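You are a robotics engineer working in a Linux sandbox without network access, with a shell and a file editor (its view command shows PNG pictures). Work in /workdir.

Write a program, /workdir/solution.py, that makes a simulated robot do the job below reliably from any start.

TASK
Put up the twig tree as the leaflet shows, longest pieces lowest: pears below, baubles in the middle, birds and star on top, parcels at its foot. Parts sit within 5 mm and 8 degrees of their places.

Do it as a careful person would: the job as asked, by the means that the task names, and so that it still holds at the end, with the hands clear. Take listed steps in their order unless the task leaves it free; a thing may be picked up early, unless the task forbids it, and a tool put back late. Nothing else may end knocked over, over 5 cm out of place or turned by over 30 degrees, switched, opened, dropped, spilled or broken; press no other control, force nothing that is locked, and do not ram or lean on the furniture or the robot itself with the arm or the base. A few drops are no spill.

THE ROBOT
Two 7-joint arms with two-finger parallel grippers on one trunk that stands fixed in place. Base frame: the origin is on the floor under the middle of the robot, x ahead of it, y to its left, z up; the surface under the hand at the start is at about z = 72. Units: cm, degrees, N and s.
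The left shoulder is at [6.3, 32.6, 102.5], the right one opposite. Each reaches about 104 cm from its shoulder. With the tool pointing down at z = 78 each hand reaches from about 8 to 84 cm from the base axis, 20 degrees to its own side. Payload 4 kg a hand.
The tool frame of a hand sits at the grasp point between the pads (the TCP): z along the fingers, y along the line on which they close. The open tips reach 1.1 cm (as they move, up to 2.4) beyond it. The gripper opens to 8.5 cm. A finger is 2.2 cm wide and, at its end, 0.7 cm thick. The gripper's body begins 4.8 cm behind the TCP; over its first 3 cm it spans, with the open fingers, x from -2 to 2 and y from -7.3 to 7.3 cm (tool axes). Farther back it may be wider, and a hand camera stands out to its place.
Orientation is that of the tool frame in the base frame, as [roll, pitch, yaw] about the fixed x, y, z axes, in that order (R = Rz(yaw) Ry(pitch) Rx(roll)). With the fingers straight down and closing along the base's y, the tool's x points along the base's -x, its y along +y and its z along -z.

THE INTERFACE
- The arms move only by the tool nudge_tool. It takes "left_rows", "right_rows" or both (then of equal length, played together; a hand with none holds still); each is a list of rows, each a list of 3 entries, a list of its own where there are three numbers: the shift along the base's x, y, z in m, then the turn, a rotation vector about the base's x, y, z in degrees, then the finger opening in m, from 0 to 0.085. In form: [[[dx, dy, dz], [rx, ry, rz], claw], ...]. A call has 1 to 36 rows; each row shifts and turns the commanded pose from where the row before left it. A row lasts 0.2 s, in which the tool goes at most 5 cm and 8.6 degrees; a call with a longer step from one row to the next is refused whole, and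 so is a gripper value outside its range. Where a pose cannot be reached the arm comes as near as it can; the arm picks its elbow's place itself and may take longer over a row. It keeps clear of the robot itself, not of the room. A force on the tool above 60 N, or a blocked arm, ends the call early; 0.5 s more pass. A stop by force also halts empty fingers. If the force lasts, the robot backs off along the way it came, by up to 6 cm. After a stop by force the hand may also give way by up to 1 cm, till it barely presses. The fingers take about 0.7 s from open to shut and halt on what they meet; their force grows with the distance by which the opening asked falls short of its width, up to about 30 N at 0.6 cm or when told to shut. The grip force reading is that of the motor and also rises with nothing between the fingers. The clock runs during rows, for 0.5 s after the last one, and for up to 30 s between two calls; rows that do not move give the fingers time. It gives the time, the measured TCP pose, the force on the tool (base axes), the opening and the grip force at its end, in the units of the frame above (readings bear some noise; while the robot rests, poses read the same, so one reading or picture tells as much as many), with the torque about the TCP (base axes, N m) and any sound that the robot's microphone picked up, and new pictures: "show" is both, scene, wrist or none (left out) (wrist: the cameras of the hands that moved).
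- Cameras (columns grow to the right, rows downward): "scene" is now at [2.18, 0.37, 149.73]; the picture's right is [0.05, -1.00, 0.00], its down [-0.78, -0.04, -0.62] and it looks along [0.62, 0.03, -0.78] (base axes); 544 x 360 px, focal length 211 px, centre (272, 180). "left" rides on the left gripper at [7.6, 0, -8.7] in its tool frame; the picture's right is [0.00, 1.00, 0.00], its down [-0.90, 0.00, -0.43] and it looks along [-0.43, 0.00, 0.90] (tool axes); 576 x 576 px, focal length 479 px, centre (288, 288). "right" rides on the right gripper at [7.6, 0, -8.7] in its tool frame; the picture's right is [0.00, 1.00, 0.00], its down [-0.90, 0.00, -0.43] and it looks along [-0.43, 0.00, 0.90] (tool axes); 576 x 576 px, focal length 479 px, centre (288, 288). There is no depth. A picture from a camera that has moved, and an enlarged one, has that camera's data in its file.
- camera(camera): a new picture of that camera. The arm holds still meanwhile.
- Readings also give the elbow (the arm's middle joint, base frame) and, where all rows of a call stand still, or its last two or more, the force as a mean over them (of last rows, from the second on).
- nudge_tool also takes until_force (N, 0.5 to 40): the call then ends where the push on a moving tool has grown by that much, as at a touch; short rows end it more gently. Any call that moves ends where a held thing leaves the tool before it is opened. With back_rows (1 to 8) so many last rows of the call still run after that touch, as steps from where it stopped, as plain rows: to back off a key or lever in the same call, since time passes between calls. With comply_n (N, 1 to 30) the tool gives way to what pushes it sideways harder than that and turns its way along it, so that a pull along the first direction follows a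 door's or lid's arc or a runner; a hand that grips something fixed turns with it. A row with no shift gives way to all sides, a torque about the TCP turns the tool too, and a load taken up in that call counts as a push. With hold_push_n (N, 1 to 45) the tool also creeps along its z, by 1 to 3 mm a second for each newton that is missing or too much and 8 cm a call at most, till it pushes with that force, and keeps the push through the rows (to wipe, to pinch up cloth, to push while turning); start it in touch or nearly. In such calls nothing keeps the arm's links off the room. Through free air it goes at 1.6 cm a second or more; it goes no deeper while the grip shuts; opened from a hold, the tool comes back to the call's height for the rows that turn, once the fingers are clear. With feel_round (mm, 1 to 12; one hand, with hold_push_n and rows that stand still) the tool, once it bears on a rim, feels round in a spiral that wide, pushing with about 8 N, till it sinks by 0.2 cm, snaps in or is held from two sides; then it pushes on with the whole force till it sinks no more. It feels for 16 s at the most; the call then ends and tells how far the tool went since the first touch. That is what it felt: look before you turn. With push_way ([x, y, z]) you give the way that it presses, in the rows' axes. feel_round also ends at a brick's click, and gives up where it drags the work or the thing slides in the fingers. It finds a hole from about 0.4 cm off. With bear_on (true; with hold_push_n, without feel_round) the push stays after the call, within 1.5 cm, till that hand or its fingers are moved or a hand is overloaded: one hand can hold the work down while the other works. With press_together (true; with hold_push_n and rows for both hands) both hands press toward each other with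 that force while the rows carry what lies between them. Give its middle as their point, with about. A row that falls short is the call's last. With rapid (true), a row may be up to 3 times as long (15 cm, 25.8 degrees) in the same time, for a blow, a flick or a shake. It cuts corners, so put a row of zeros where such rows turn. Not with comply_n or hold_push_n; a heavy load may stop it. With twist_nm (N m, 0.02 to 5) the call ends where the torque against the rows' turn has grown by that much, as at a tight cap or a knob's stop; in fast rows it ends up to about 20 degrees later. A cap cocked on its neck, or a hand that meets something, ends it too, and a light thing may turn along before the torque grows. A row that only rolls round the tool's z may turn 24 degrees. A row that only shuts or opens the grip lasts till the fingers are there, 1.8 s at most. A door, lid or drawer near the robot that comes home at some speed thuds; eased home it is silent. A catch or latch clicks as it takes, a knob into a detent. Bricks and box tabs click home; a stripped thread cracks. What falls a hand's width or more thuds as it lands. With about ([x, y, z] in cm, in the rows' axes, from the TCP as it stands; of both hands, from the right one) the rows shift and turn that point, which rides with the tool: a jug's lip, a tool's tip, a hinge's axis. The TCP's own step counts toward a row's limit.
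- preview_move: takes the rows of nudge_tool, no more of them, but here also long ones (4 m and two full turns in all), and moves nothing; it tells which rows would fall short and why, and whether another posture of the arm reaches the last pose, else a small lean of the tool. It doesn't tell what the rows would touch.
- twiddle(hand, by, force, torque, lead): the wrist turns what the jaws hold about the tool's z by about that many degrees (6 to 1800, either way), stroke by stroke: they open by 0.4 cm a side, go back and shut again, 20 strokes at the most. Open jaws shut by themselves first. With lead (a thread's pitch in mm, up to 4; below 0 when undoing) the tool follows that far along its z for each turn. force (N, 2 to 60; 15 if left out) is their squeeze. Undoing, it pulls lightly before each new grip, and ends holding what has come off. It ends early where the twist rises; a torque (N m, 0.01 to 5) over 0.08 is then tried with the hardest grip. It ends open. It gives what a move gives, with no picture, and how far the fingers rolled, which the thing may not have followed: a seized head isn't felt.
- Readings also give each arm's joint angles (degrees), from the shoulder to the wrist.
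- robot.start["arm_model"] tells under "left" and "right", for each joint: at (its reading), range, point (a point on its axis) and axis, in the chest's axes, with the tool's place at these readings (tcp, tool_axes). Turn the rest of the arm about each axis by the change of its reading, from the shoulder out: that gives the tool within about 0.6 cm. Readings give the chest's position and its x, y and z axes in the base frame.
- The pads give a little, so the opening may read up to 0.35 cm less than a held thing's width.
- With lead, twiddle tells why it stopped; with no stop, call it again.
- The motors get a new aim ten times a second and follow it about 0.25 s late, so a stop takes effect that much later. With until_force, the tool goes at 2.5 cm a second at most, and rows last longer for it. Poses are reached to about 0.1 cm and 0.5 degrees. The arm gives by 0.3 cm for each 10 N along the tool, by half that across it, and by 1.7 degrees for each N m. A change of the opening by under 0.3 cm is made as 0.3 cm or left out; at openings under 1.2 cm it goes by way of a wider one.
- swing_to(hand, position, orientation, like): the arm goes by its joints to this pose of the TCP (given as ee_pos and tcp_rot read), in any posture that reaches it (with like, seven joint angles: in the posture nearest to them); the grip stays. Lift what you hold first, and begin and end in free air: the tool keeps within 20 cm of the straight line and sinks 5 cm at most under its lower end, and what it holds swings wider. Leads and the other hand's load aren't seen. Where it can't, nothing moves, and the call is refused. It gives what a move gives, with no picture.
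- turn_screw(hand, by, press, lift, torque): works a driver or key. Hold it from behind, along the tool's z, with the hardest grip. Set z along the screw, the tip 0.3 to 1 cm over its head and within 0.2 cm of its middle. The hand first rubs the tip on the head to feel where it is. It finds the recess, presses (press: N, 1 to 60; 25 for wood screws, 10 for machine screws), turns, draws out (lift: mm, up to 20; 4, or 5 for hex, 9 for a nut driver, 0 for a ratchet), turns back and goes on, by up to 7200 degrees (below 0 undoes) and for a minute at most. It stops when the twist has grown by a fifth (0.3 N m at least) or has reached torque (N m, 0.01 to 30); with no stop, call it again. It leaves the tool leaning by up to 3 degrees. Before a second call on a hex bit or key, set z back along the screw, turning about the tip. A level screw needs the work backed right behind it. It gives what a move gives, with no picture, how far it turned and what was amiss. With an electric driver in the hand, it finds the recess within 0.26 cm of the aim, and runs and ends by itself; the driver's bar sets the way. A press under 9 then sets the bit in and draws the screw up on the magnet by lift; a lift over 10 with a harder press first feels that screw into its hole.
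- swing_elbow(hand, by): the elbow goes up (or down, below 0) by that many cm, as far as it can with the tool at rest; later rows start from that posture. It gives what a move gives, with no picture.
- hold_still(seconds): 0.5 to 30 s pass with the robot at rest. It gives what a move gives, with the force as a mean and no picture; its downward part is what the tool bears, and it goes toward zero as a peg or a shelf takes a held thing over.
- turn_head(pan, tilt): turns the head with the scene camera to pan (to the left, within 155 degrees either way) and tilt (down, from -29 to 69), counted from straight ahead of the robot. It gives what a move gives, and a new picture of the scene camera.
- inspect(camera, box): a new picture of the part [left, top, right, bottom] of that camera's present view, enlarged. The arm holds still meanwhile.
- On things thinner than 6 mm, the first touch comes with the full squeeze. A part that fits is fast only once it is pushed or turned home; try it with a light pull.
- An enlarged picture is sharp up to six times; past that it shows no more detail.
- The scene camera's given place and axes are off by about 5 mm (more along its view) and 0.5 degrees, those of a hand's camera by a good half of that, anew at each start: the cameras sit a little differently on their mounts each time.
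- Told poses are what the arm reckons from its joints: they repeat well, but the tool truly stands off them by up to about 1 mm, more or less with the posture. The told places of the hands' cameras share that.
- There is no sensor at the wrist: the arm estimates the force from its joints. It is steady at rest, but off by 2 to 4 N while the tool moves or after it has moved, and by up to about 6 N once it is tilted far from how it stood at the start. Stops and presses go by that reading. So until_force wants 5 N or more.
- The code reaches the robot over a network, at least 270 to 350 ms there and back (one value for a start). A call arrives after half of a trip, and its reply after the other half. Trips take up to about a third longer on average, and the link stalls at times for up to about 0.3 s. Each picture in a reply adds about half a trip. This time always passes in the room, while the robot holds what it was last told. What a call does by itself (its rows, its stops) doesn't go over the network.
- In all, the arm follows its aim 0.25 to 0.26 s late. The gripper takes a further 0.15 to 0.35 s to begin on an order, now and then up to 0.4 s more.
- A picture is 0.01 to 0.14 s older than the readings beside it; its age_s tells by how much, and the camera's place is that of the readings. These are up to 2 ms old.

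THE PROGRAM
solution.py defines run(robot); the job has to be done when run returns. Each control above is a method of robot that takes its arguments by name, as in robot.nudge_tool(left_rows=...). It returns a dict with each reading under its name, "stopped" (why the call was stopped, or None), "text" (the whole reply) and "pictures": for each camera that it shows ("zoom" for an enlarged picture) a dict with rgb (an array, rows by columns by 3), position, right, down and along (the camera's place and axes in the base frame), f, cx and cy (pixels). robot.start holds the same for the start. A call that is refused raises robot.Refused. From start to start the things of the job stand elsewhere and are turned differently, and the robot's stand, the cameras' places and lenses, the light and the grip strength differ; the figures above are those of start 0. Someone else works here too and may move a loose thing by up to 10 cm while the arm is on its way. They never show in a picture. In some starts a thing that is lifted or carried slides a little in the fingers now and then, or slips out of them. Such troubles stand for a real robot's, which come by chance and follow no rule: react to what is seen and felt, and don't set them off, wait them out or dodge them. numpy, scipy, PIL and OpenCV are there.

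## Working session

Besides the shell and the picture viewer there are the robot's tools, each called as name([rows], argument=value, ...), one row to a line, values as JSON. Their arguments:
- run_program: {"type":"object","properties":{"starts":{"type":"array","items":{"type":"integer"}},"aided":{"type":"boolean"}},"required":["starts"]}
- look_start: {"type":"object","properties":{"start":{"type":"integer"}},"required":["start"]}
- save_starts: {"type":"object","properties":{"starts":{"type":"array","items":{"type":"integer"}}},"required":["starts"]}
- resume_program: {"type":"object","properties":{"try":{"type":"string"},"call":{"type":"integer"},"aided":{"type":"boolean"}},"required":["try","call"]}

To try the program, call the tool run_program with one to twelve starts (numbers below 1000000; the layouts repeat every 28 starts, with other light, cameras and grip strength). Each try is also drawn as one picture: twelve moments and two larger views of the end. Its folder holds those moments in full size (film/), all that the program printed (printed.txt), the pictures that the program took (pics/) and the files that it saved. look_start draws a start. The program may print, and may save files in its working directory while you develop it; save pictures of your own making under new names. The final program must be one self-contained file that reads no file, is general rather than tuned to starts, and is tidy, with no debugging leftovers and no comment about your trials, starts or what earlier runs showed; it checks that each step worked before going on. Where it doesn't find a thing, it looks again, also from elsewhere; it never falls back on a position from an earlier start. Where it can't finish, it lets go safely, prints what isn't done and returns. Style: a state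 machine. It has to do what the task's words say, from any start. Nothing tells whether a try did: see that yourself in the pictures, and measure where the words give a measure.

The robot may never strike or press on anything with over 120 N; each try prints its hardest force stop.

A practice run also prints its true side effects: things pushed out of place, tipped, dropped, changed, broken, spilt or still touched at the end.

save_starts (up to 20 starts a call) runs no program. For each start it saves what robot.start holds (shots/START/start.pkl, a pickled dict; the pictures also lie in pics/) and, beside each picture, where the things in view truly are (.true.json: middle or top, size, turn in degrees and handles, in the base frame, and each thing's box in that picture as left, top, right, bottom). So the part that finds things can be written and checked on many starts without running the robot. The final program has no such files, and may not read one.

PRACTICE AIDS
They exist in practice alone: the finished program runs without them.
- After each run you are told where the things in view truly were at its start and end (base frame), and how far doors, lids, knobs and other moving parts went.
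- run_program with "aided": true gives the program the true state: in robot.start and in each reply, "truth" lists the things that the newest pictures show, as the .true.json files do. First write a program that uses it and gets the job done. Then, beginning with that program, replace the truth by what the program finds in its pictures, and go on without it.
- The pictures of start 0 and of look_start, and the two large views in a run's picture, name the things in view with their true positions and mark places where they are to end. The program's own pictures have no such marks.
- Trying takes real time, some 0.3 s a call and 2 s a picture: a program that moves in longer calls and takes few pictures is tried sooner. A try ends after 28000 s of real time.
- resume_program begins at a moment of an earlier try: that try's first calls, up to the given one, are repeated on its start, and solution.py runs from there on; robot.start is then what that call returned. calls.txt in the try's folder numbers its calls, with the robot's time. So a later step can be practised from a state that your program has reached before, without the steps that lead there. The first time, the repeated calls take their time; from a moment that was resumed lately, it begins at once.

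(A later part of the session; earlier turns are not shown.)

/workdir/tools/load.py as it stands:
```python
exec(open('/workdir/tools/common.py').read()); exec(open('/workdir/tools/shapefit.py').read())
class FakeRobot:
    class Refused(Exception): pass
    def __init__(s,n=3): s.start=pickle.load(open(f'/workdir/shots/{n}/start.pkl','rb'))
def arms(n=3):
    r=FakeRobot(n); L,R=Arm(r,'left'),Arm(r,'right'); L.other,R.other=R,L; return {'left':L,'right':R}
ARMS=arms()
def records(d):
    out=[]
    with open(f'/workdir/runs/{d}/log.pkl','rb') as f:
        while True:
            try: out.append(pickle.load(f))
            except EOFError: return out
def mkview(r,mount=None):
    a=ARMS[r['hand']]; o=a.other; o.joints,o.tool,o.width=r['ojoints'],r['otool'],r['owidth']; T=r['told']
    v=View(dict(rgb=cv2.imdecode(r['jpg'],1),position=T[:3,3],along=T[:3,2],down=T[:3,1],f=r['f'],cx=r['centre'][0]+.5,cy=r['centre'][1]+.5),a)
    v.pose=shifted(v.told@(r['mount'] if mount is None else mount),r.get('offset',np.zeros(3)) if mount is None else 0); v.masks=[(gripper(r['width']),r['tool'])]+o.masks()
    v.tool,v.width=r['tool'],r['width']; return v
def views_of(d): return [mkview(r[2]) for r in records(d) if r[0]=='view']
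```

```bash
cd /workdir && cat src/g_scene.py; sed -n 1,372p src/b_kit.py
```

```text
# ---------------------------------------------------------------------------
# What is known about the table.
# ---------------------------------------------------------------------------

PARTS = [step.kind for step in leaflet_steps()[1:]]
UNSURVEYED = np.array(list(itertools.product(range(28, 108, 4), (-SPAN, SPAN), range(74, 102, 4))), float)
UNSEARCHED = np.array(list(itertools.product(range(28, 108, 4), range(-SPAN, SPAN, 4), [80])), float)


class Thing:
    """A thing: its kind, its pose, and how well the pictures bear that out. While it is held, its pose is stale."""

    def __init__(self, kind, place, merit=0.0, upright=False):
        self.kind, self.pose, self.merit, self.upright = kind, place, merit, upright

    @property
    def solid(self):
        return self.kind.shape, self.pose

    @property
    def centre(self):
        return apply(self.pose, self.kind.shape.centre)

    @property
    def cloud(self):
        spacing, pad = (1.4, 0.6) if self.kind is LEAFLET else (0.7, 0.05) if self.kind.flat else (0.45, 0.05)
        return apply(self.pose, self.kind.shape.skin(spacing)), pad

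    def overlaps(self, other):
        """Whether the two cannot both be there. A peg may be in a socket, and a part some way in the base."""
        def within(a, b):
            inside = b.kind.shape.heights(apply(inv(b.pose) @ a.pose, a.kind.probes)) < 0
            return (inside & (a.kind.probe_paints != STEEL)).mean() > (0.4 if b.kind is BASE else 0.2)

        near = np.linalg.norm(self.centre - other.centre) < self.kind.shape.radius + other.kind.shape.radius
        return near and (within(self, other) or within(other, self))

    def settle(self):
        """Sets it on the table top, or down into the holder, if it seems to be about there."""
        above = apply(self.pose, self.kind.shape.firm_points)[:, 2].min() - TABLE
        if self.upright and abs(self.pose[2, 3] - RACK_TOP) < 0.25:
            self.pose = shifted(self.pose, (RACK_TOP - self.pose[2, 3]) * EZ)
        elif above < 0.3:
            self.pose = shifted(self.pose, -above * EZ)


class Scene:
    """The things that rest on the table, and the steps with the parts that have been seated."""

    def __init__(self):
        self.table, self.things, self.steps = None, [], leaflet_steps()

    @property
    def base(self):
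        return self.steps[0].part

    @property
    def tree(self):
        return [step.part for step in self.steps if step.part]

    @property
    def loose(self):
        return [thing for thing in self.things if not thing.kind.flat and thing not in self.tree]

    def add(self, things):
        for thing in things:
            thing.settle()
            self.things.append(thing)
            if thing.kind is BASE:
                self.steps[0].part = thing

    def open_steps(self):
        """The steps that may be taken next."""
        waiting = [step for step in self.steps if not step.part]
        return [step for step in waiting if step.stage == waiting[0].stage]

    def claim(self):
        """Counts the parts that are found to sit in a place as seated there."""
        for step, part in itertools.product(self.steps[1:], self.loose):
            if not step.part and step.parent.part and part.kind is step.kind and step.takes(part.pose):
                step.part, step.sound = part, True

    def holds_for(self, thing):
        """The holds to pick a thing up by. One that is in a joint of the tree would jam if drawn out by its far end."""
        in_joint = any(step.parent.part and gap(step.place, thing.pose)[0] < 2 for step in self.steps[1:])
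        return thing.kind.firm_holds if in_joint else thing.kind.holds

    def solids(self, without=()):
        return [thing.solid for thing in self.things if thing not in without]

    def clutter(self, without=(), more=()):
        unknown = [(UNSURVEYED, 0.0)] + [(UNSEARCHED, 2.0)] * (self.table is None)
        return Clutter([thing.cloud for thing in self.things if thing not in without] + unknown + list(more))

    def clouds_to_come(self, stage):
        """The parts that are not yet on the tree, but will be before this stage is over."""
        return [Thing(step.kind, step.place).cloud for step in self.steps if not step.part and step.stage <= stage]

    def move_tree(self, motion):
        for part in self.tree:
            part.pose = motion @ part.pose
# ---------------------------------------------------------------------------
# The shapes of the kit and of the gripper. A part's origin is the face it is seated on, z is up.
# ---------------------------------------------------------------------------

TABLE, RACK_TOP = 72.0, 74.2
PLAIN, BARK, GOLD, WHITE, RED, BLUE, PURPLE, GREEN, WOOD, BLACK, STEEL, UNSEEN = range(12)
RECESSES = [(-4.8, -3.0), (0.0, -5.6), (4.8, -3.0)]


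def peg(half, length):
    """A square peg with a chamfered end: its solid and its marks."""
    corners = square(half, 0.25 - length)
    solid = np.vstack([square(half, 0), corners, square(half - 0.11, -length)])
    return (solid, STEEL), [(c * [1, 1, 0], c, unit(c * [1, 1, 0])) for c in corners]


def base_shape():
    solids = [(lathe([(8.2, 0), (8.2, 1.4)], 48), PLAIN), (lathe([(8.1, 1.4), (8.1, 2.0)], 48), GREEN),
              (lathe([(2.1, 2.0), (2.4, 3.8)], 32), WHITE), (lathe([(2.6, 3.8), (2.6, 5.2)], 32), WHITE)]
    marks = rim(ring(8.1, 2.0, 48)) + rim(ring(2.6, 5.2, 32)) + rim(square(0.52, 5.2))
    for x, y in RECESSES:
        solids.append((box((x - 1.2, y - 1.2, 1.4), (x + 1.2, y + 1.2, 1.9)), BLACK))
        marks += rim(square(1.27, 2.0, x, y))
    return Shape(solids, marks, blind=(4, 5, 6))


def rack_shape(half_length, half_width):
    top = np.array([[-1, -1, 1], [1, -1, 1], [1, 1, 1], [-1, 1, 1]]) * [half_length, half_width, RACK_TOP - TABLE]
    return Shape([(np.vstack([top, top * [1, 1, 0]]), WOOD)], rim(top))


def leaflet_shape():
    """The leaflet on its stand, its printed side toward -x, with the green plates of its lowest pictures."""
    face = np.array([[0, -21, 0.2], [0, 21, 0.2], [9, 21, 26.5], [9, -21, 26.5]])
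    lean = turn(EY * 18.9)
    patches = (-15, 4.9, 1.9, 2.0), (-5, 2.4, 1.6, 0.5), (5, 2.0, 1.1, 0.4), (15, 2.0, 1.1, 0.4)
    plates = [(box((0, y - wide, up - high), (0.1, y + wide, up + high)) @ lean.T, GREEN)
              for y, up, wide, high in patches]
    stand = np.vstack([face, face * [-1, 1, 1] + 18.2 * EX])
    return Shape([(stand, PLAIN)] + plates, rim(face, -lean @ EX), blind=range(1, 5))


def trunk_shape(height):
    end = np.array([2.0 * EX + 0.96 * bearing(a) for a in range(-90, 91, 30)])
    top = np.vstack([end, -end]) + height * EZ
    foot, creases = peg(0.5, 1.6)
    solids = [(np.vstack([top, top - 1.8 * EZ]), BARK), (lathe([(0.92, 0), (0.92, height - 1.8)], 12), BARK), foot]
    sockets = rim(square(0.52, height)) + rim(square(0.32, height, 2.0)) + rim(square(0.32, height, -2.0))
    return Shape(solids, rim(top) + sockets + creases)


def twig_bends(length):
    return np.array([[0, 0, 0.8], [0.39 * length, 0, 1.0], [0.8 * length, 0, 1.72], [length, 0, 2.7]])


def branch_shape(length):
    bends = twig_bends(length)
    foot, creases = peg(0.3, 1.8)
    solids = [(box((-0.7, -0.65, 0), (0.7, 0.65, 1.5), 0.2), BARK), foot,
              (lathe([(0.41, 2.6), (0.71, 3.3)], 16, length), GOLD),
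              (lathe([(0.25, 3.3), (0.25, 4.15), (0.09, 4.4)], 10, length), GOLD)]
    solids += [(rod(a, b, 0.35, 0.35, 10), BARK) for a, b in zip(bends, bends[1:])]
    for fork, berry in ((bends[1], bends[1] + [1.3, 1.4, 0.5]), (bends[2], bends[2] + [1.27, -1.4, 0.5])):
        solids += [(rod(fork, berry, 0.16, 0.16, 6), BARK), (ball(berry, 0.26, 24), WHITE)]
    return Shape(solids, rim(ring(0.71, 3.3, 16, length)) + creases, frail=range(7, 11))


def star_shape():
    foot, creases = peg(0.5, 1.6)
    solids = [foot, (lathe([(0.9, 0), (0.63, 0.5)], 16), GOLD),
              (lathe([(0.63, 0.5), (0.59, 2), (0.32, 4.2)], 16), GOLD)]
    for ray in range(0, 360, 72):
        corners = [(0, 0, 0.6), (ray - 36, 1.0, 0.5), (ray + 36, 1.0, 0.5), (ray, 2.2, 0.15)]
        solids.append(([5.2 * EZ + r * turn(EY * a) @ EZ + s * t * EY for a, r, t in corners for s in (-1, 1)], GOLD))
    return Shape(solids, creases)


def hollow_foot(radius):
    return rim(ring(radius, 0), -EZ) + rim(ring(0.5, 0), -EZ) + rim(ring(0.3, 0.25, 12), -EZ)


def pear_shape():
    return Shape([(lathe([(0.8, 0), (1.24, 0.4), (1.39, 1.0), (1.24, 1.6), (0.69, 2.5)]), GOLD),
                  (lathe([(0.69, 2.5), (0.55, 3.0), (0.3, 3.3)], 16), GOLD),
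                  (lathe([(0.1, 3.3), (0.1, 3.8)], 6), BARK)], hollow_foot(0.8))


def bauble_shape():
    profile = [1.29 * bearing(0, latitude)[::2] + (0, 1.05) for latitude in np.linspace(-54.5, 88, 11)]
    return Shape([(lathe(profile), BLUE)], hollow_foot(0.76))


def bird_shape():
    tail = [(x, s * half, z + t) for x, z, half in ((-0.8, 1.45, 0.45), (-2.0, 2.25, 0.45))
            for s in (-1, 1) for t in (-0.15, 0.15)]
    return Shape([(lathe([(0.77, 0), (1.03, 0.45), (1.06, 0.9), (1.03, 1.3), (0.86, 1.7), (0.42, 2.07)]), RED),
                  (ball((0.71, 0, 2.2), 0.6), RED), (tail, RED),
                  (rod(np.array([1.2, 0, 2.2]), np.array([1.78, 0, 2.2]), 0.2, 0.02, 6), GOLD)], hollow_foot(0.77))


def parcel_shape(paint):
    bow = [(ball(corner, 0.29, 20), GOLD) for corner in square(0.29, 2.4)]
    marks = rim(square(1.18, 2.4))
    for rot in (turn(EZ * a) for a in range(0, 360, 90)):
        for y in (-0.224, 0.224):
            marks += [(rot @ (0.6, y, 2.4), rot @ (1.2, y, 2.4), EZ),
                      (rot @ (1.2, y, 0), rot @ (1.2, y, 2.4), rot @ EX)]
    return Shape([(box((-1.2, -1.2, 0), (1.2, 1.2, 2.4), 0.04), paint)] + bow, marks)


def finger_tip(width):
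    """How far the finger tips reach beyond the TCP at this opening."""
    return np.sqrt(5.66 ** 2 - (width / 2 - 0.6) ** 2) - 3.16


def finger_pair(width, corners):
    """Both fingers' copies of a solid, from (half breadth, out from the pad's face, back from the tip)."""
    return [([(e * x, s * (width / 2 + y), finger_tip(width) - z) for x, y, z in corners for e in (-1, 1)], BLACK)
            for s in (-1, 1)]


def pads(width):
    edge = [(1.1, 3.75), (1.1, 0.5), (1.03, 0.25), (0.85, 0.07), (0.6, 0)]
    return finger_pair(width, [(x, y, z) for x, z in edge for y in (0, 0.66)])


def finger_shape(reading):
    """The empty fingers as their own camera sees them, at this reading of their opening."""
    width = reading + 0.03
    backing = [(0.69, y, z) for y, z in ((0.5, 3.75), (1.35, 3.75), (1.35, 1.13), (1.15, 0.64), (0.5, 0.64))]
    knuckle = [(1.9, y, z) for y in (-0.1, 3.2) for z in (3.3, 6.0)]
    return Shape(pads(width) + finger_pair(width, backing) + finger_pair(width, knuckle), blind=(4, 5))


@functools.cache
def gripper_shape(width):
    """The whole hand, a little ample behind the fingers."""
    backing = [(0.75, 0.6, 0.6), (0.75, 1.25, 0.6), (0.75, 1.45, 1.1), (1.45, 0.1, 3.75), (1.45, 3.3, 4.4),
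               (1.45, 0.1, 5.0)]
    inward, outward, back = 0.6 - width / 2, 6.6 - 0.42 * width, finger_tip(width) + 9.3
    links = [(2.1, 0, 3.6), (2.1, 3.4, 4.4), (2.1, inward, back), (2.1, outward, back), (2.1, outward, back - 3.3)]
    palm = [(x, s * y, z) for x in (-2.1, 2.1) for s in (-1, 1) for y, z in ((2.3, -4.6), (4.4, -8), (4.4, -10.2))]
    body = [palm, lathe([(4.2, -9.9), (4.2, -20)], 10), box((3, -1.7, -13), (10.3, 1.7, -8.72)),
            box((3, -5, -16.6), (8, 5, -13.2)), box((-5.6, -1.7, -12.3), (-2.5, 1.7, -7.6))]
    return Shape(pads(width) + finger_pair(width, backing) + finger_pair(width, links) + [(b, BLACK) for b in body])


def gripper(width):
    return gripper_shape(round(float(np.clip(width, 0, 8.5)), 1))


# ---------------------------------------------------------------------------
# The kinds of things, how each may be held, and the steps of the leaflet.
# ---------------------------------------------------------------------------

class Hold(NamedTuple):
    """The tool's pose in a thing's frame, the `spot` of the thing that lies between the pads, its width there,
    and the opening with which the fingers come and go. By a `firm` hold a part can be seated.
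    A `flush` one is on flat faces, which the pads square up."""

    tool: np.ndarray
    spot: tuple
    width: float
    gape: float
    cost: float
    firm: bool
    flush: bool

    def seen_from(self, change):
        """The same hold in another frame."""
        return self._replace(tool=change @ self.tool, spot=tuple(apply(change, self.spot)))

    def found_at(self, tool):
        """The hold once the tool is known to be here on the thing. The spot moves along to the middle of the pads."""
        middle, across = apply(tool, (0, 0, finger_tip(self.width) - 0.6)), tool[:3, 1]
        return self._replace(tool=tool, spot=tuple(middle + (self.spot - middle) @ across * across))

    def varied(self, rng):
        """A hold a little off this one. The closing pads will turn and push the thing into line."""
        tilt = pose(self.spot, turn(rng.normal(0, 7, 3))) @ pose(np.negative(self.spot))
        return self._replace(tool=tilt @ self.tool @ pose(rng.normal(0, (0.35, 0.15, 0.15))), firm=False, flush=False)

    def squared(self):
        """The tool's pose as the pads enforce it: the spot midway between them, and flat faces flat on them."""
        rot = self.tool[:3, :3]
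        if self.flush:
            rot = turn(swing_between(rot[:, 1], np.round(rot[:, 1]))) @ rot
        return pose(self.spot - rot @ (apply(inv(self.tool), self.spot) * [1, 0, 1]), rot)


def lifted_clear(tools, width, gape, floor):
    """These tool poses, each slid along its pads till the hand stays above a floor."""
    points = np.unique(np.vstack([gripper(width).points, gripper(gape).points]), axis=0)
    ups = tools[..., 2, :3]
    lack = floor - tools[..., 2, 3] - (ups @ points.T - 0.7 * (points[:, 2] < -0.5)).min(-1)
    slide = ups * [1, 0, 1] * (np.maximum(lack, 0) / np.maximum(1 - ups[..., 1] ** 2, 1e-3))[..., None]
    tools = tools.copy()
    tools[..., :3, 3] += (tools[..., :3, :3] @ slide[..., None])[..., 0]
    return tools


def cover(tools, spots, width):
    """How far inside the pads' outline these spots lie."""
    local = ((spots - tools[..., :3, 3])[..., None, :] @ tools[..., :3, :3])[..., 0, :]
    beyond = np.stack([np.abs(local[..., 0]) - 0.6, local[..., 2] + 0.5 - finger_tip(width)], -1)
    return 0.5 - np.linalg.norm(np.maximum(beyond, 0), axis=-1) - np.minimum(beyond.max(-1), 0)


def pinches(spot, axes, width, depth, cost=0.0, floor=-99.0, firm=True, flush=False):
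    """Holds from all round that close along one of the axes, the tips `depth` past the spot but above the floor."""
    ways = [(axis, np.cross(axis, EZ if abs(axis[2]) < 0.9 else EY)) for axis in axes]
    tools = np.array([pose(spot, frame(turn(axis * swing) @ way, axis * flip))
                      for axis, way in ways for swing in range(0, 360, 15) for flip in (1, -1)])
    tools = tools @ pose((0, 0, depth - finger_tip(width)))
    return [Hold(tool, tuple(spot), width, width + play, cost + extra, firm, flush)
            for play, extra in ((1.4, 0), (0.7, 1.2))
            for tool in lifted_clear(tools, width, width + play, floor) if cover(tool, spot, width) > 0.15]


def about(axis, start, step):
    """Closing axes that lie `step` degrees apart round an axis."""
    return [turn(unit(axis) * roll) @ start for roll in range(0, 180, step)]


def parcel_holds():
    by_the_sides = pinches((0, 0, 1.7), [EY], 2.4, 0.8, floor=0.9, flush=True)
    return by_the_sides + pinches((0, 0, 1.2), [EY, EZ], 2.4, 0.6, 2.0, firm=False)


def stem_holds(heights, width):
    """Holds on the round stem of a trunk piece or of the star, and on its peg."""
    holds = [pinches((0, 0, z), about(EZ, EX, 30), width, 0.65, 2.0, floor=0.25) for z in heights]
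    holds += [pinches((0, 0, heights[-1]), about(EZ, EX, 30), width, 0.65, 2.0, firm=False)]
    return sum(holds, []) + pinches((0, 0, -1.1), [EX, EY], 1.0, 0.6, 0.8, firm=False)


def trunk_holds(height):
    return pinches((0, 0, height - 0.8), [EY], 1.92, 0.8, flush=True) + stem_holds(np.arange(0.6, height - 2.5), 1.84)


def star_holds():
    return pinches((0, 0, 4.4), [EY], 1.2, 2.0) + pinches((0, 0, 5.88), [EX], 4.18, 0.9, 1.0) + stem_holds([1.5], 1.2)


def branch_holds(length):
    bends = twig_bends(length)
    holds = pinches((0, 0, 0.85), [EY], 1.3, 0.6, floor=0.28, flush=True)
    holds += pinches((0, 0, -1.1), [EX, EY], 0.6, 0.6, 0.7, firm=False)
    for a, b, cost in zip(bends, bends[1:], (1.5, 0.5, 1.0)):
        holds += pinches((a + b) / 2, about(b - a, EY, 15), 0.7, 0.65, cost, firm=False)
    return holds + pinches((length, 0, 3.3), about(EZ, EY, 30), 1.42, 0.5, 3.0, firm=False)


def ornament_holds(height, width, skews=(0,)):
    return sum((pinches((0, 0, height), [bearing(90 + skew, lean)], width, 0.7, abs(skew) / 20 + abs(lean) / 5)
                for skew in skews for lean in (0, -10, 10)), [])


def bird_holds():
    """By its flanks; and for one that lies on its side, from breast to back below the tail, or by the tail."""
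    lengthwise = pinches((0, 0, 0.7), [bearing(skew) for skew in (0, -20, 20)], 2.1, 0.7, 2.5)
    lengthwise = [hold._replace(tool=shifted(hold.tool, -low * EZ)) for hold in lengthwise for low in (0.4, 0.7)]
    by_the_tail = pinches((-1.75, 0, 2.08), [bearing(0, 56)], 0.25, 0.5, 2.5, firm=False)
    by_the_tail = [hold._replace(tool=shifted(hold.tool, 0.6 * bearing(180, 34))) for hold in by_the_tail]
    return ornament_holds(1.0, 2.1, (0, -25, 25)) + lengthwise + by_the_tail


class Kind:
    """A sort of thing. `anchor` is (point, paint, width) of a lump to find it by; `folds` is how often it
    repeats in a turn about z (0: it is round); a `flat` one always stands on the table."""

    def __init__(self, name, shape, anchor, holds=(), folds=1, flat=False):
        self.name, self.shape, self.folds, self.flat, self._holds = name, shape, folds, flat, holds
        self.anchor = (np.array(anchor[0], float),) + anchor[1:]
        self.twins = np.array([yawed(360 * k / (folds or 12)) for k in range(folds or 12)])
        probes, paints = [], []
        for points, paint in ((shape.solids[k], shape.paints[k]) for k in shape.firm if shape.paints[k] != PLAIN):
            skin = Shape([(points, paint)]).skin(0.4)
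            spread = farthest(skin, int(np.clip(4 * np.linalg.norm(np.ptp(points, axis=0)), 2, 40)))
            probes += list(spread + 0.2 * unit((points.mean(0) - spread) / np.ptp(points, axis=0) ** 2))
            paints += [paint] * len(spread)
        self.probes, self.probe_paints = np.array(probes, np.float32), np.array(paints)

    def holds(self):
        """The holds in which the hand touches the thing with its pads alone."""
        return [hold for hold in self._holds
                if gripper(hold.width + 0.2).heights(apply(inv(hold.tool), self.shape.skin(0.4))).min() > 0.02]

    def firm_holds(self):
        return [hold for hold in self.holds if hold.firm]

    def rests(self):
        """Turns in which it lies steadily on the table, on the sides that let it lie lowest."""
        points, solids = self.shape.points, self.shape.solids
        middle = np.average([solid.mean(0) for solid in solids], 0, [ConvexHull(solid).volume for solid in solids])
        faces, downs = ConvexHull(points - middle).equations, [-EZ]
        for *down, height in faces[np.argsort(-faces[:, 3])]:
            steady = (faces[:, :3] @ down * -height + faces[:, 3]).max() < 1e-3
            if steady and (self.twins[:, :3, :3] @ down @ np.transpose(downs)).max() < 0.77:
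                downs.append(down)
        return [pose(rot=turn(swing_between(down, -EZ))) for down in downs[1:5]]

    def apart(self, a, b):
        """How far two poses of this kind differ, in cm at the worst point."""
        probes = self.probes[::4]
        return min(np.linalg.norm(apply(a @ twin, probes) - apply(b, probes), axis=1).max() for twin in self.twins)

    def like(self, place, model):
        """Of the poses that look the same as this one, that which is turned most like the model."""
        if not self.folds:
            return pose(place[:3, 3], frame(place[:3, 2], model[:3, 1]))
        return min(place @ self.twins, key=lambda twin: gap(twin, model)[1])


TRUNK_HEIGHTS = {"long": 6.4, "medium": 5.0, "short": 3.6}
BRANCH_LENGTHS = {"long": 7.9, "medium": 6.0, "short": 4.1}
BASE = Kind("base", base_shape(), ((0, 0, 4.5), WHITE, 3.5),
            pinches((0, 0, 4.5), about(EZ, EX, 15), 5.2, 1.2), flat=True)
RACKS = [Kind("trunk holder", rack_shape(13.5, 3), ((0, 0, 1.8), WOOD, 4), folds=2, flat=True),
         Kind("branch rack", rack_shape(11.5, 4), ((0, 0, 1.8), WOOD, 4), folds=2, flat=True)]
LEAFLET = Kind("leaflet", leaflet_shape(), ((1.6, -15, 4.6), GREEN, 2.5), flat=True)
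PARCELS = [Kind(f"{name} parcel", parcel_shape(paint), ((0, 0, 1.2), paint, 2), parcel_holds(), 4)
           for name, paint in (("red", RED), ("white", WHITE), ("purple", PURPLE))]
TRUNKS = [Kind(f"{name} trunk piece", trunk_shape(height), ((0, 0, height - 0.9), BARK, 1.5), trunk_holds(height), 2)
          for name, height in TRUNK_HEIGHTS.items()]
BRANCHES = [Kind(f"{name} branch", branch_shape(length), ((length, 0, 3.3), GOLD, 0.9), branch_holds(length))
            for name, length in BRANCH_LENGTHS.items()]
STAR = Kind("star", star_shape(), ((0, 0, 5.2), GOLD, 1.5), star_holds(), 2)
ORNAMENTS = [Kind("pear", pear_shape(), ((0, 0, 1.3), GOLD, 1.8), ornament_holds(1.0, 2.76), 0),
             Kind("bauble", bauble_shape(), ((0, 0, 1.1), BLUE, 1.8), ornament_holds(1.05, 2.6), 0),
             Kind("bird", bird_shape(), ((0, 0, 1.2), RED, 1.6), bird_holds())]
SMALL = PARCELS + ORNAMENTS  # These can stand on their foot, and their turn is hard to see from afar.


class Step:
    """A place for a part, `offset` from the part of its parent step; the joint is `depth` deep.
    Steps of the same stage may be taken in any order. `part` is the thing that sits there."""

    def __init__(self, stage, kind, parent=None, offset=None, depth=0.0):
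        self.stage, self.kind, self.parent, self.offset, self.depth = stage, kind, parent, offset, depth
        self.part, self.sound = None, True

    @property
    def place(self):
        return levelled((self.parent.part.pose if self.parent.part else self.parent.place) @ self.offset)

    @property
    def hover(self):
        return shifted(self.place, (self.depth + 0.6) * EZ)

    def takes(self, place):
        """Whether a part at this pose sits in its place. A round ornament whose middle is right is on its spike."""
        middle = pose(self.kind.shape.centre * EZ)
        off, askew = gap(self.kind.like(place, self.place) @ middle, self.place @ middle)
        return off < 0.42 and (askew < 7.5 or not self.kind.folds)


def leaflet_steps():
    """The base, the parcels, three levels of trunk and branches, the star, and then the ornaments."""
    trunk, offset = Step(1, BASE), pose((0, 0, 5.2))
    steps = [trunk] + [Step(2, kind, trunk, pose((x, y, 1.4)), 0.6) for kind, (x, y) in zip(PARCELS, RECESSES)]
    for level, (height, length) in enumerate(zip(TRUNK_HEIGHTS.values(), BRANCH_LENGTHS.values())):
        trunk, offset = Step(3 + 2 * level, TRUNKS[level], trunk, offset, 1.6), yawed(90, (0, 0, height))
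        steps.append(trunk)
        for yaw in (0, 180):
            branch = Step(4 + 2 * level, BRANCHES[level], trunk, yawed(yaw) @ pose((2, 0, height)), 1.8)
            steps += [branch, Step(10 + level, ORNAMENTS[level], branch, pose((length, 0, 3.3)), 1.1)]
    steps.append(Step(9, STAR, trunk, pose((0, 0, TRUNK_HEIGHTS["short"])), 1.6))
    return sorted(steps, key=lambda step: step.stage)
```

```bash
cd /workdir && sed -n 531,600p runs/022_start62/out.txt | cut -c1-260; cat exp/v3.py | head -40
```

```text
[578 1241s r1629 c200] == INSPECT bird
[580 1253s r1635 c200] drive left 41 (0.07031520330101669, 0.39895101178889897) [ -21.6   51.8 -110.1  103.9   72.    83.5  118. ] 74
[583 1263s r1641 c200] drive left 30 (0.12582985686124115, 0.4922049695276277) [-29.5  67.1 -56.8  52.1  -5.9  85.1 -14.2] 52
[586 1268s r1646 c201] drive right 8 (0.049093035444207914, 0.305651877079166) [-32.2  80.7 -68.8  51.7  -3.6  85.7  99. ] 68
[588 1272s r1649 c201] drive right 6 (0.11979731485132472, 0.43765957854648807) [-63.8  53.  -87.6 104.4   3.2  44.7 115.6] 62
[589 1272s r1652 c203] loc 2.1s | base v218:0.58/341 v217:0.66/311 v220:0.43/314 v219:0.74/219 [-.04 .14 .04 0.1 0.0 -0.5]
[589 1272s r1654 c205] loc 1.4s | red parcel v218:0.79/252 v217:0.30/8 v220:0.39/173 v219:0.63/156 [.00 -.08 .02 -1.4 0.7 -2.4]
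[589 1272s r1654 c205] INSPECT red parcel True [ 0.   -0.08  0.02 -1.43  0.66 -2.38]
[589 1272s r1655 c206] loc 1.3s | white parcel v218:0.89/301 v217:0.58/171 v219:0.00/19 v220:0.27/53 [-.00 -.08 .12 1.0 0.6 0.4]
[589 1272s r1655 c206] INSPECT white parcel True [-0.   -0.08  0.12  1.03  0.55  0.35]
[589 1272s r1656 c208] loc 1.4s | purple parcel v218:0.73/290 v217:0.76/188 v219:0.65/38 v220:0.54/125 [.07 -.03 .05 0.2 -1.0 -2.9]
[589 1272s r1656 c208] INSPECT purple parcel True [ 0.07 -0.03  0.05  0.15 -1.   -2.88]
[589 1272s r1658 c208] loc 1.0s | long trunk piece v218:0.84/85 v217:0.16/70 v219:0.60/79 v220:0.32/87 [-.12 .04 -.02 -0.2 0.2 1.3]
[589 1272s r1658 c208] INSPECT long trunk piece False [0. 0. 0. 0. 0. 0.]
[589 1272s r1659 c209] loc 0.9s | long branch v217:0.32/60 v218:0.71/82 v219:0.33/32 v220:0.67/56 [.04 .25 -.07 0.8 1.2 0.7]
[589 1272s r1659 c209] INSPECT long branch True [ 0.04  0.25 -0.07  0.77  1.19  0.72]
[589 1272s r1660 c210] loc 1.0s | long branch v219:0.49/38 v218:0.60/62 v217:0.49/46 v220:0.42/76 [.16 -.14 -.05 -0.4 0.8 2.5]
[589 1272s r1660 c210] INSPECT long branch False [0. 0. 0. 0. 0. 0.]
[589 1272s r1661 c211] loc 1.0s | medium trunk piece v218:0.58/78 v217:0.56/73 v219:0.51/92 v220:0.34/60 [-.33 -.03 .01 -0.1 1.7 -0.7]
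[589 1272s r1661 c211] INSPECT medium trunk piece True [-0.33 -0.03  0.01 -0.15  1.7  -0.68]
[589 1272s r1662 c212] loc 0.9s | medium branch v217:0.54/79 v219:0.78/80 v220:0.58/58 v218:0.38/17 [.30 -.01 .01 0.4 0.5 2.1]
[589 1272s r1662 c212] INSPECT medium branch True [ 0.3  -0.01  0.01  0.4   0.54  2.12]
[589 1272s r1663 c213] loc 0.9s | medium branch v218:0.54/69 v219:0.76/92 v217:0.39/20 v220:0.56/53 [-.14 -.10 -.03 0.5 1.7 2.0]
[589 1272s r1663 c213] INSPECT medium branch True [-0.14 -0.1  -0.03  0.49  1.74  2.01]
[589 1272s r1664 c214] loc 1.0s | short trunk piece v217:0.27/79 v219:0.43/79 v218:0.49/89 v220:0.53/97 [-.13 -.10 .01 2.1 0.7 -0.2]
[589 1272s r1664 c214] INSPECT short trunk piece False [0. 0. 0. 0. 0. 0.]
[589 1272s r1664 c215] loc 0.9s | short branch v219:0.81/72 v218:0.71/81 v220:0.34/91 v217:0.40/48 [.27 -.11 .04 0.7 0.7 1.1]
[589 1272s r1664 c215] INSPECT short branch True [ 0.27 -0.11  0.04  0.66  0.72  1.1 ]
[589 1272s r1665 c216] loc 0.9s | short branch v217:0.32/83 v219:0.72/71 v218:0.23/68 v220:0.60/92 [.33 .15 -.28 -1.0 -1.5 1.5]
[589 1272s r1665 c216] INSPECT short branch False [0. 0. 0. 0. 0. 0.]
[589 1272s r1666 c217] loc 0.8s | star v217:0.45/60 v219:0.81/58 v218:0.26/79 v220:0.89/77 [-.16 -.16 -.25 -0.9 0.0 0.2]
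[589 1272s r1666 c217] INSPECT star True [-0.16 -0.16 -0.25 -0.9   0.04  0.24]
[589 1272s r1667 c218] loc 0.7s | pear v217:0.54/83 v219:0.74/55 v220:0.65/60 v218:0.30/41 [.19 -.28 -.10 -2.6 0.5 -0.3]
[589 1272s r1667 c218] INSPECT pear True [ 0.18 -0.28 -0.1  -2.61  0.56  0.01]
[589 1272s r1668 c218] loc 0.8s | pear v219:0.61/84 v218:0.32/60 v220:0.54/66 v217:0.41/64 [.03 .18 -.31 0.9 0.7 -0.0]
[589 1272s r1668 c218] INSPECT pear False [ 0.  0.  0. -0.  0. -0.]
[589 1272s r1668 c219] loc 0.8s | bauble v217:0.36/80 v219:0.62/68 v220:0.73/67 v218:0.32/34 [-.04 -.21 -.15 -0.0 0.2 0.2]
[589 1272s r1668 c219] INSPECT bauble True [-0.04 -0.21 -0.15 -0.    0.21  0.  ]
[589 1272s r1669 c220] loc 0.8s | bauble v218:0.94/88 v219:0.53/69 v217:0.32/48 v220:0.24/44 [-.06 -.21 -.01 -0.1 -0.1 -0.0]
[589 1272s r1669 c220] INSPECT bauble True [-0.06 -0.21 -0.01 -0.1  -0.06 -0.  ]
[589 1272s r1670 c221] loc 0.7s | bird v219:0.64/95 v220:0.21/94 v218:0.98/94 [.18 .02 .03 0.6 0.7 -0.0]
[589 1272s r1670 c221] INSPECT bird True [ 0.18  0.02  0.03  0.64  0.73 -0.05]
[589 1272s r1671 c221] loc 0.6s | bird v217:0.49/89 v220:0.40/86 v219:0.77/46 [.30 .19 -.20 0.6 0.6 4.1]
[589 1272s r1671 c221] INSPECT bird True [ 0.3   0.19 -0.2   0.58  0.64  4.14]
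[590 1293s r1681 c221] drive left 1 (0.07364142216766825, 0.21803610905127987) [-29.2  65.2 -58.7  49.4  -5.7  88.  -17.2] 54
[592 1298s r1684 c221] drive left 7 (0.06517138637793365, 0.23562151133893633) [ -10.1   15.6  -52.4  112.1   39.1   29.1 -103.2] 15
[595 1302s r1688 c222] drive left 1 (0.08470782102394658, 0.16365600926562224) [ -24.8   42.2  -97.1  109.4   73.8   63.3 -129.4] 56
[597 1307s r1692 c222] drive left 9 (0.17440275118087478, 0.458750116247341) [-10.2  61.1 -92.2  58.1  53.   92.8 -27.4] 79
[599 1310s r1695 c222] drive right 8 (0.06431790979782119, 0.42850426966174693) [-27.3  49.3 -54.7  78.8  -7.8  58.7  62.8] 41
[601 1312s r1698 c222] drive right 5 (0.09376595216905678, 0.35288126879458864) [-35.   50.4 -66.3  88.9   1.4  48.1  92. ] 49
[602 1312s r1699 c222] loc 0.2s | base v221:0.78/297 v222:0.84/237 v224:0.68/252 v223:0.85/222 [.06 -.01 .01 0.0 -0.1 -0.1]
[602 1312s r1700 c223] loc 1.0s | long trunk piece v221:0.77/26 v222:0.77/61 v224:0.68/53 v223:0.57/66 [.06 .02 -.10 0.7 -0.5 0.2]
[602 1312s r1700 c223] INSPECT long trunk piece True [ 0.06  0.02 -0.1   0.68 -0.46  0.19]
[602 1312s r1700 c224] loc 0.1s | long branch v222:0.71/81 v221:0.28/6 v223:0.72/55 v224:0.65/78 [.10 -.01 -.07 0.5 0.9 1.0]
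[602 1312s r1700 c224] INSPECT long branch True [ 0.1  -0.01 -0.07  0.49  0.94  1.02]
[602 1312s r1701 c225] loc 1.2s | short trunk piece v222:0.63/102 v221:0.06/95 v223:0.53/86 v224:0.61/88 [-.15 -.07 -.17 0.5 0.2 1.3]
[602 1312s r1701 c225] INSPECT short trunk piece False [0. 0. 0. 0. 0. 0.]
[602 1312s r1702 c226] loc 1.0s | short branch v221:0.15/24 v223:0.65/70 v222:0.74/74 v224:0.62/81 [.21 .15 -.16 -1.3 -0.1 0.2]
[602 1312s r1702 c226] INSPECT short branch True [ 0.21  0.15 -0.16 -1.25 -0.05  0.16]
[602 1312s r1703 c226] loc 0.6s | pear v223:0.47/76 v222:0.85/87 v221:0.69/31 [.03 .01 .13 -1.1 0.2 0.4]
[602 1312s r1703 c226] INSPECT pear True [ 0.03  0.01  0.13 -1.12  0.22  0.  ]
[602 1312s r1705 c229] loc 2.3s | base v218:0.56/373 v221:0.83/297 v222:0.85/239 v217:0.79/295 [-.00 -.05 .06 -0.0 -0.0 0.2]
[602 1312s r1705 c229] == CHOOSE bird
[602 1312s r1705 c229] == FINISH bird
[603 1323s r1710 c229] drive left 15 (0.1783538866842682, 0.31622773301135193) [-90.5  37.2 -92.7  97.3  38.2  78.  -96.6] 51
[605 1332s r1715 c229] drive right 25 (0.0720164301107965, 0.4584096236407693) [-72.5  12.8 -45.   97.9   5.4  65.7 -63.3] 12
exec(open('/workdir/tools/load.py').read())
d=sys.argv[1]; calls=[int(a) for a in sys.argv[2:]]
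Rs=records(d); R={r[1]:r[2] for r in Rs if r[0]=='view'}
K={k.name:k for k in set(PARTS+RACKS+[BASE,LEAFLET])}
ims=[];lab=[]
for c in calls:
    rec=[r[2] for r in Rs if r[0]=='locate' and r[1]==c][0]
    items=[(K[b[0]].shape,o[0]) for b,o in zip(rec['bodies'],rec['out'])]
    for n in rec['outcams']:
        v=mkview(R[n]); v.pose=rec['outcams'][n]
        ims.append(draw(v,items,480)); lab.append(f'{n} call {c}')
sheet(ims,min(len(ims),3 if len(ims)!=4 else 2),labels=lab)
```

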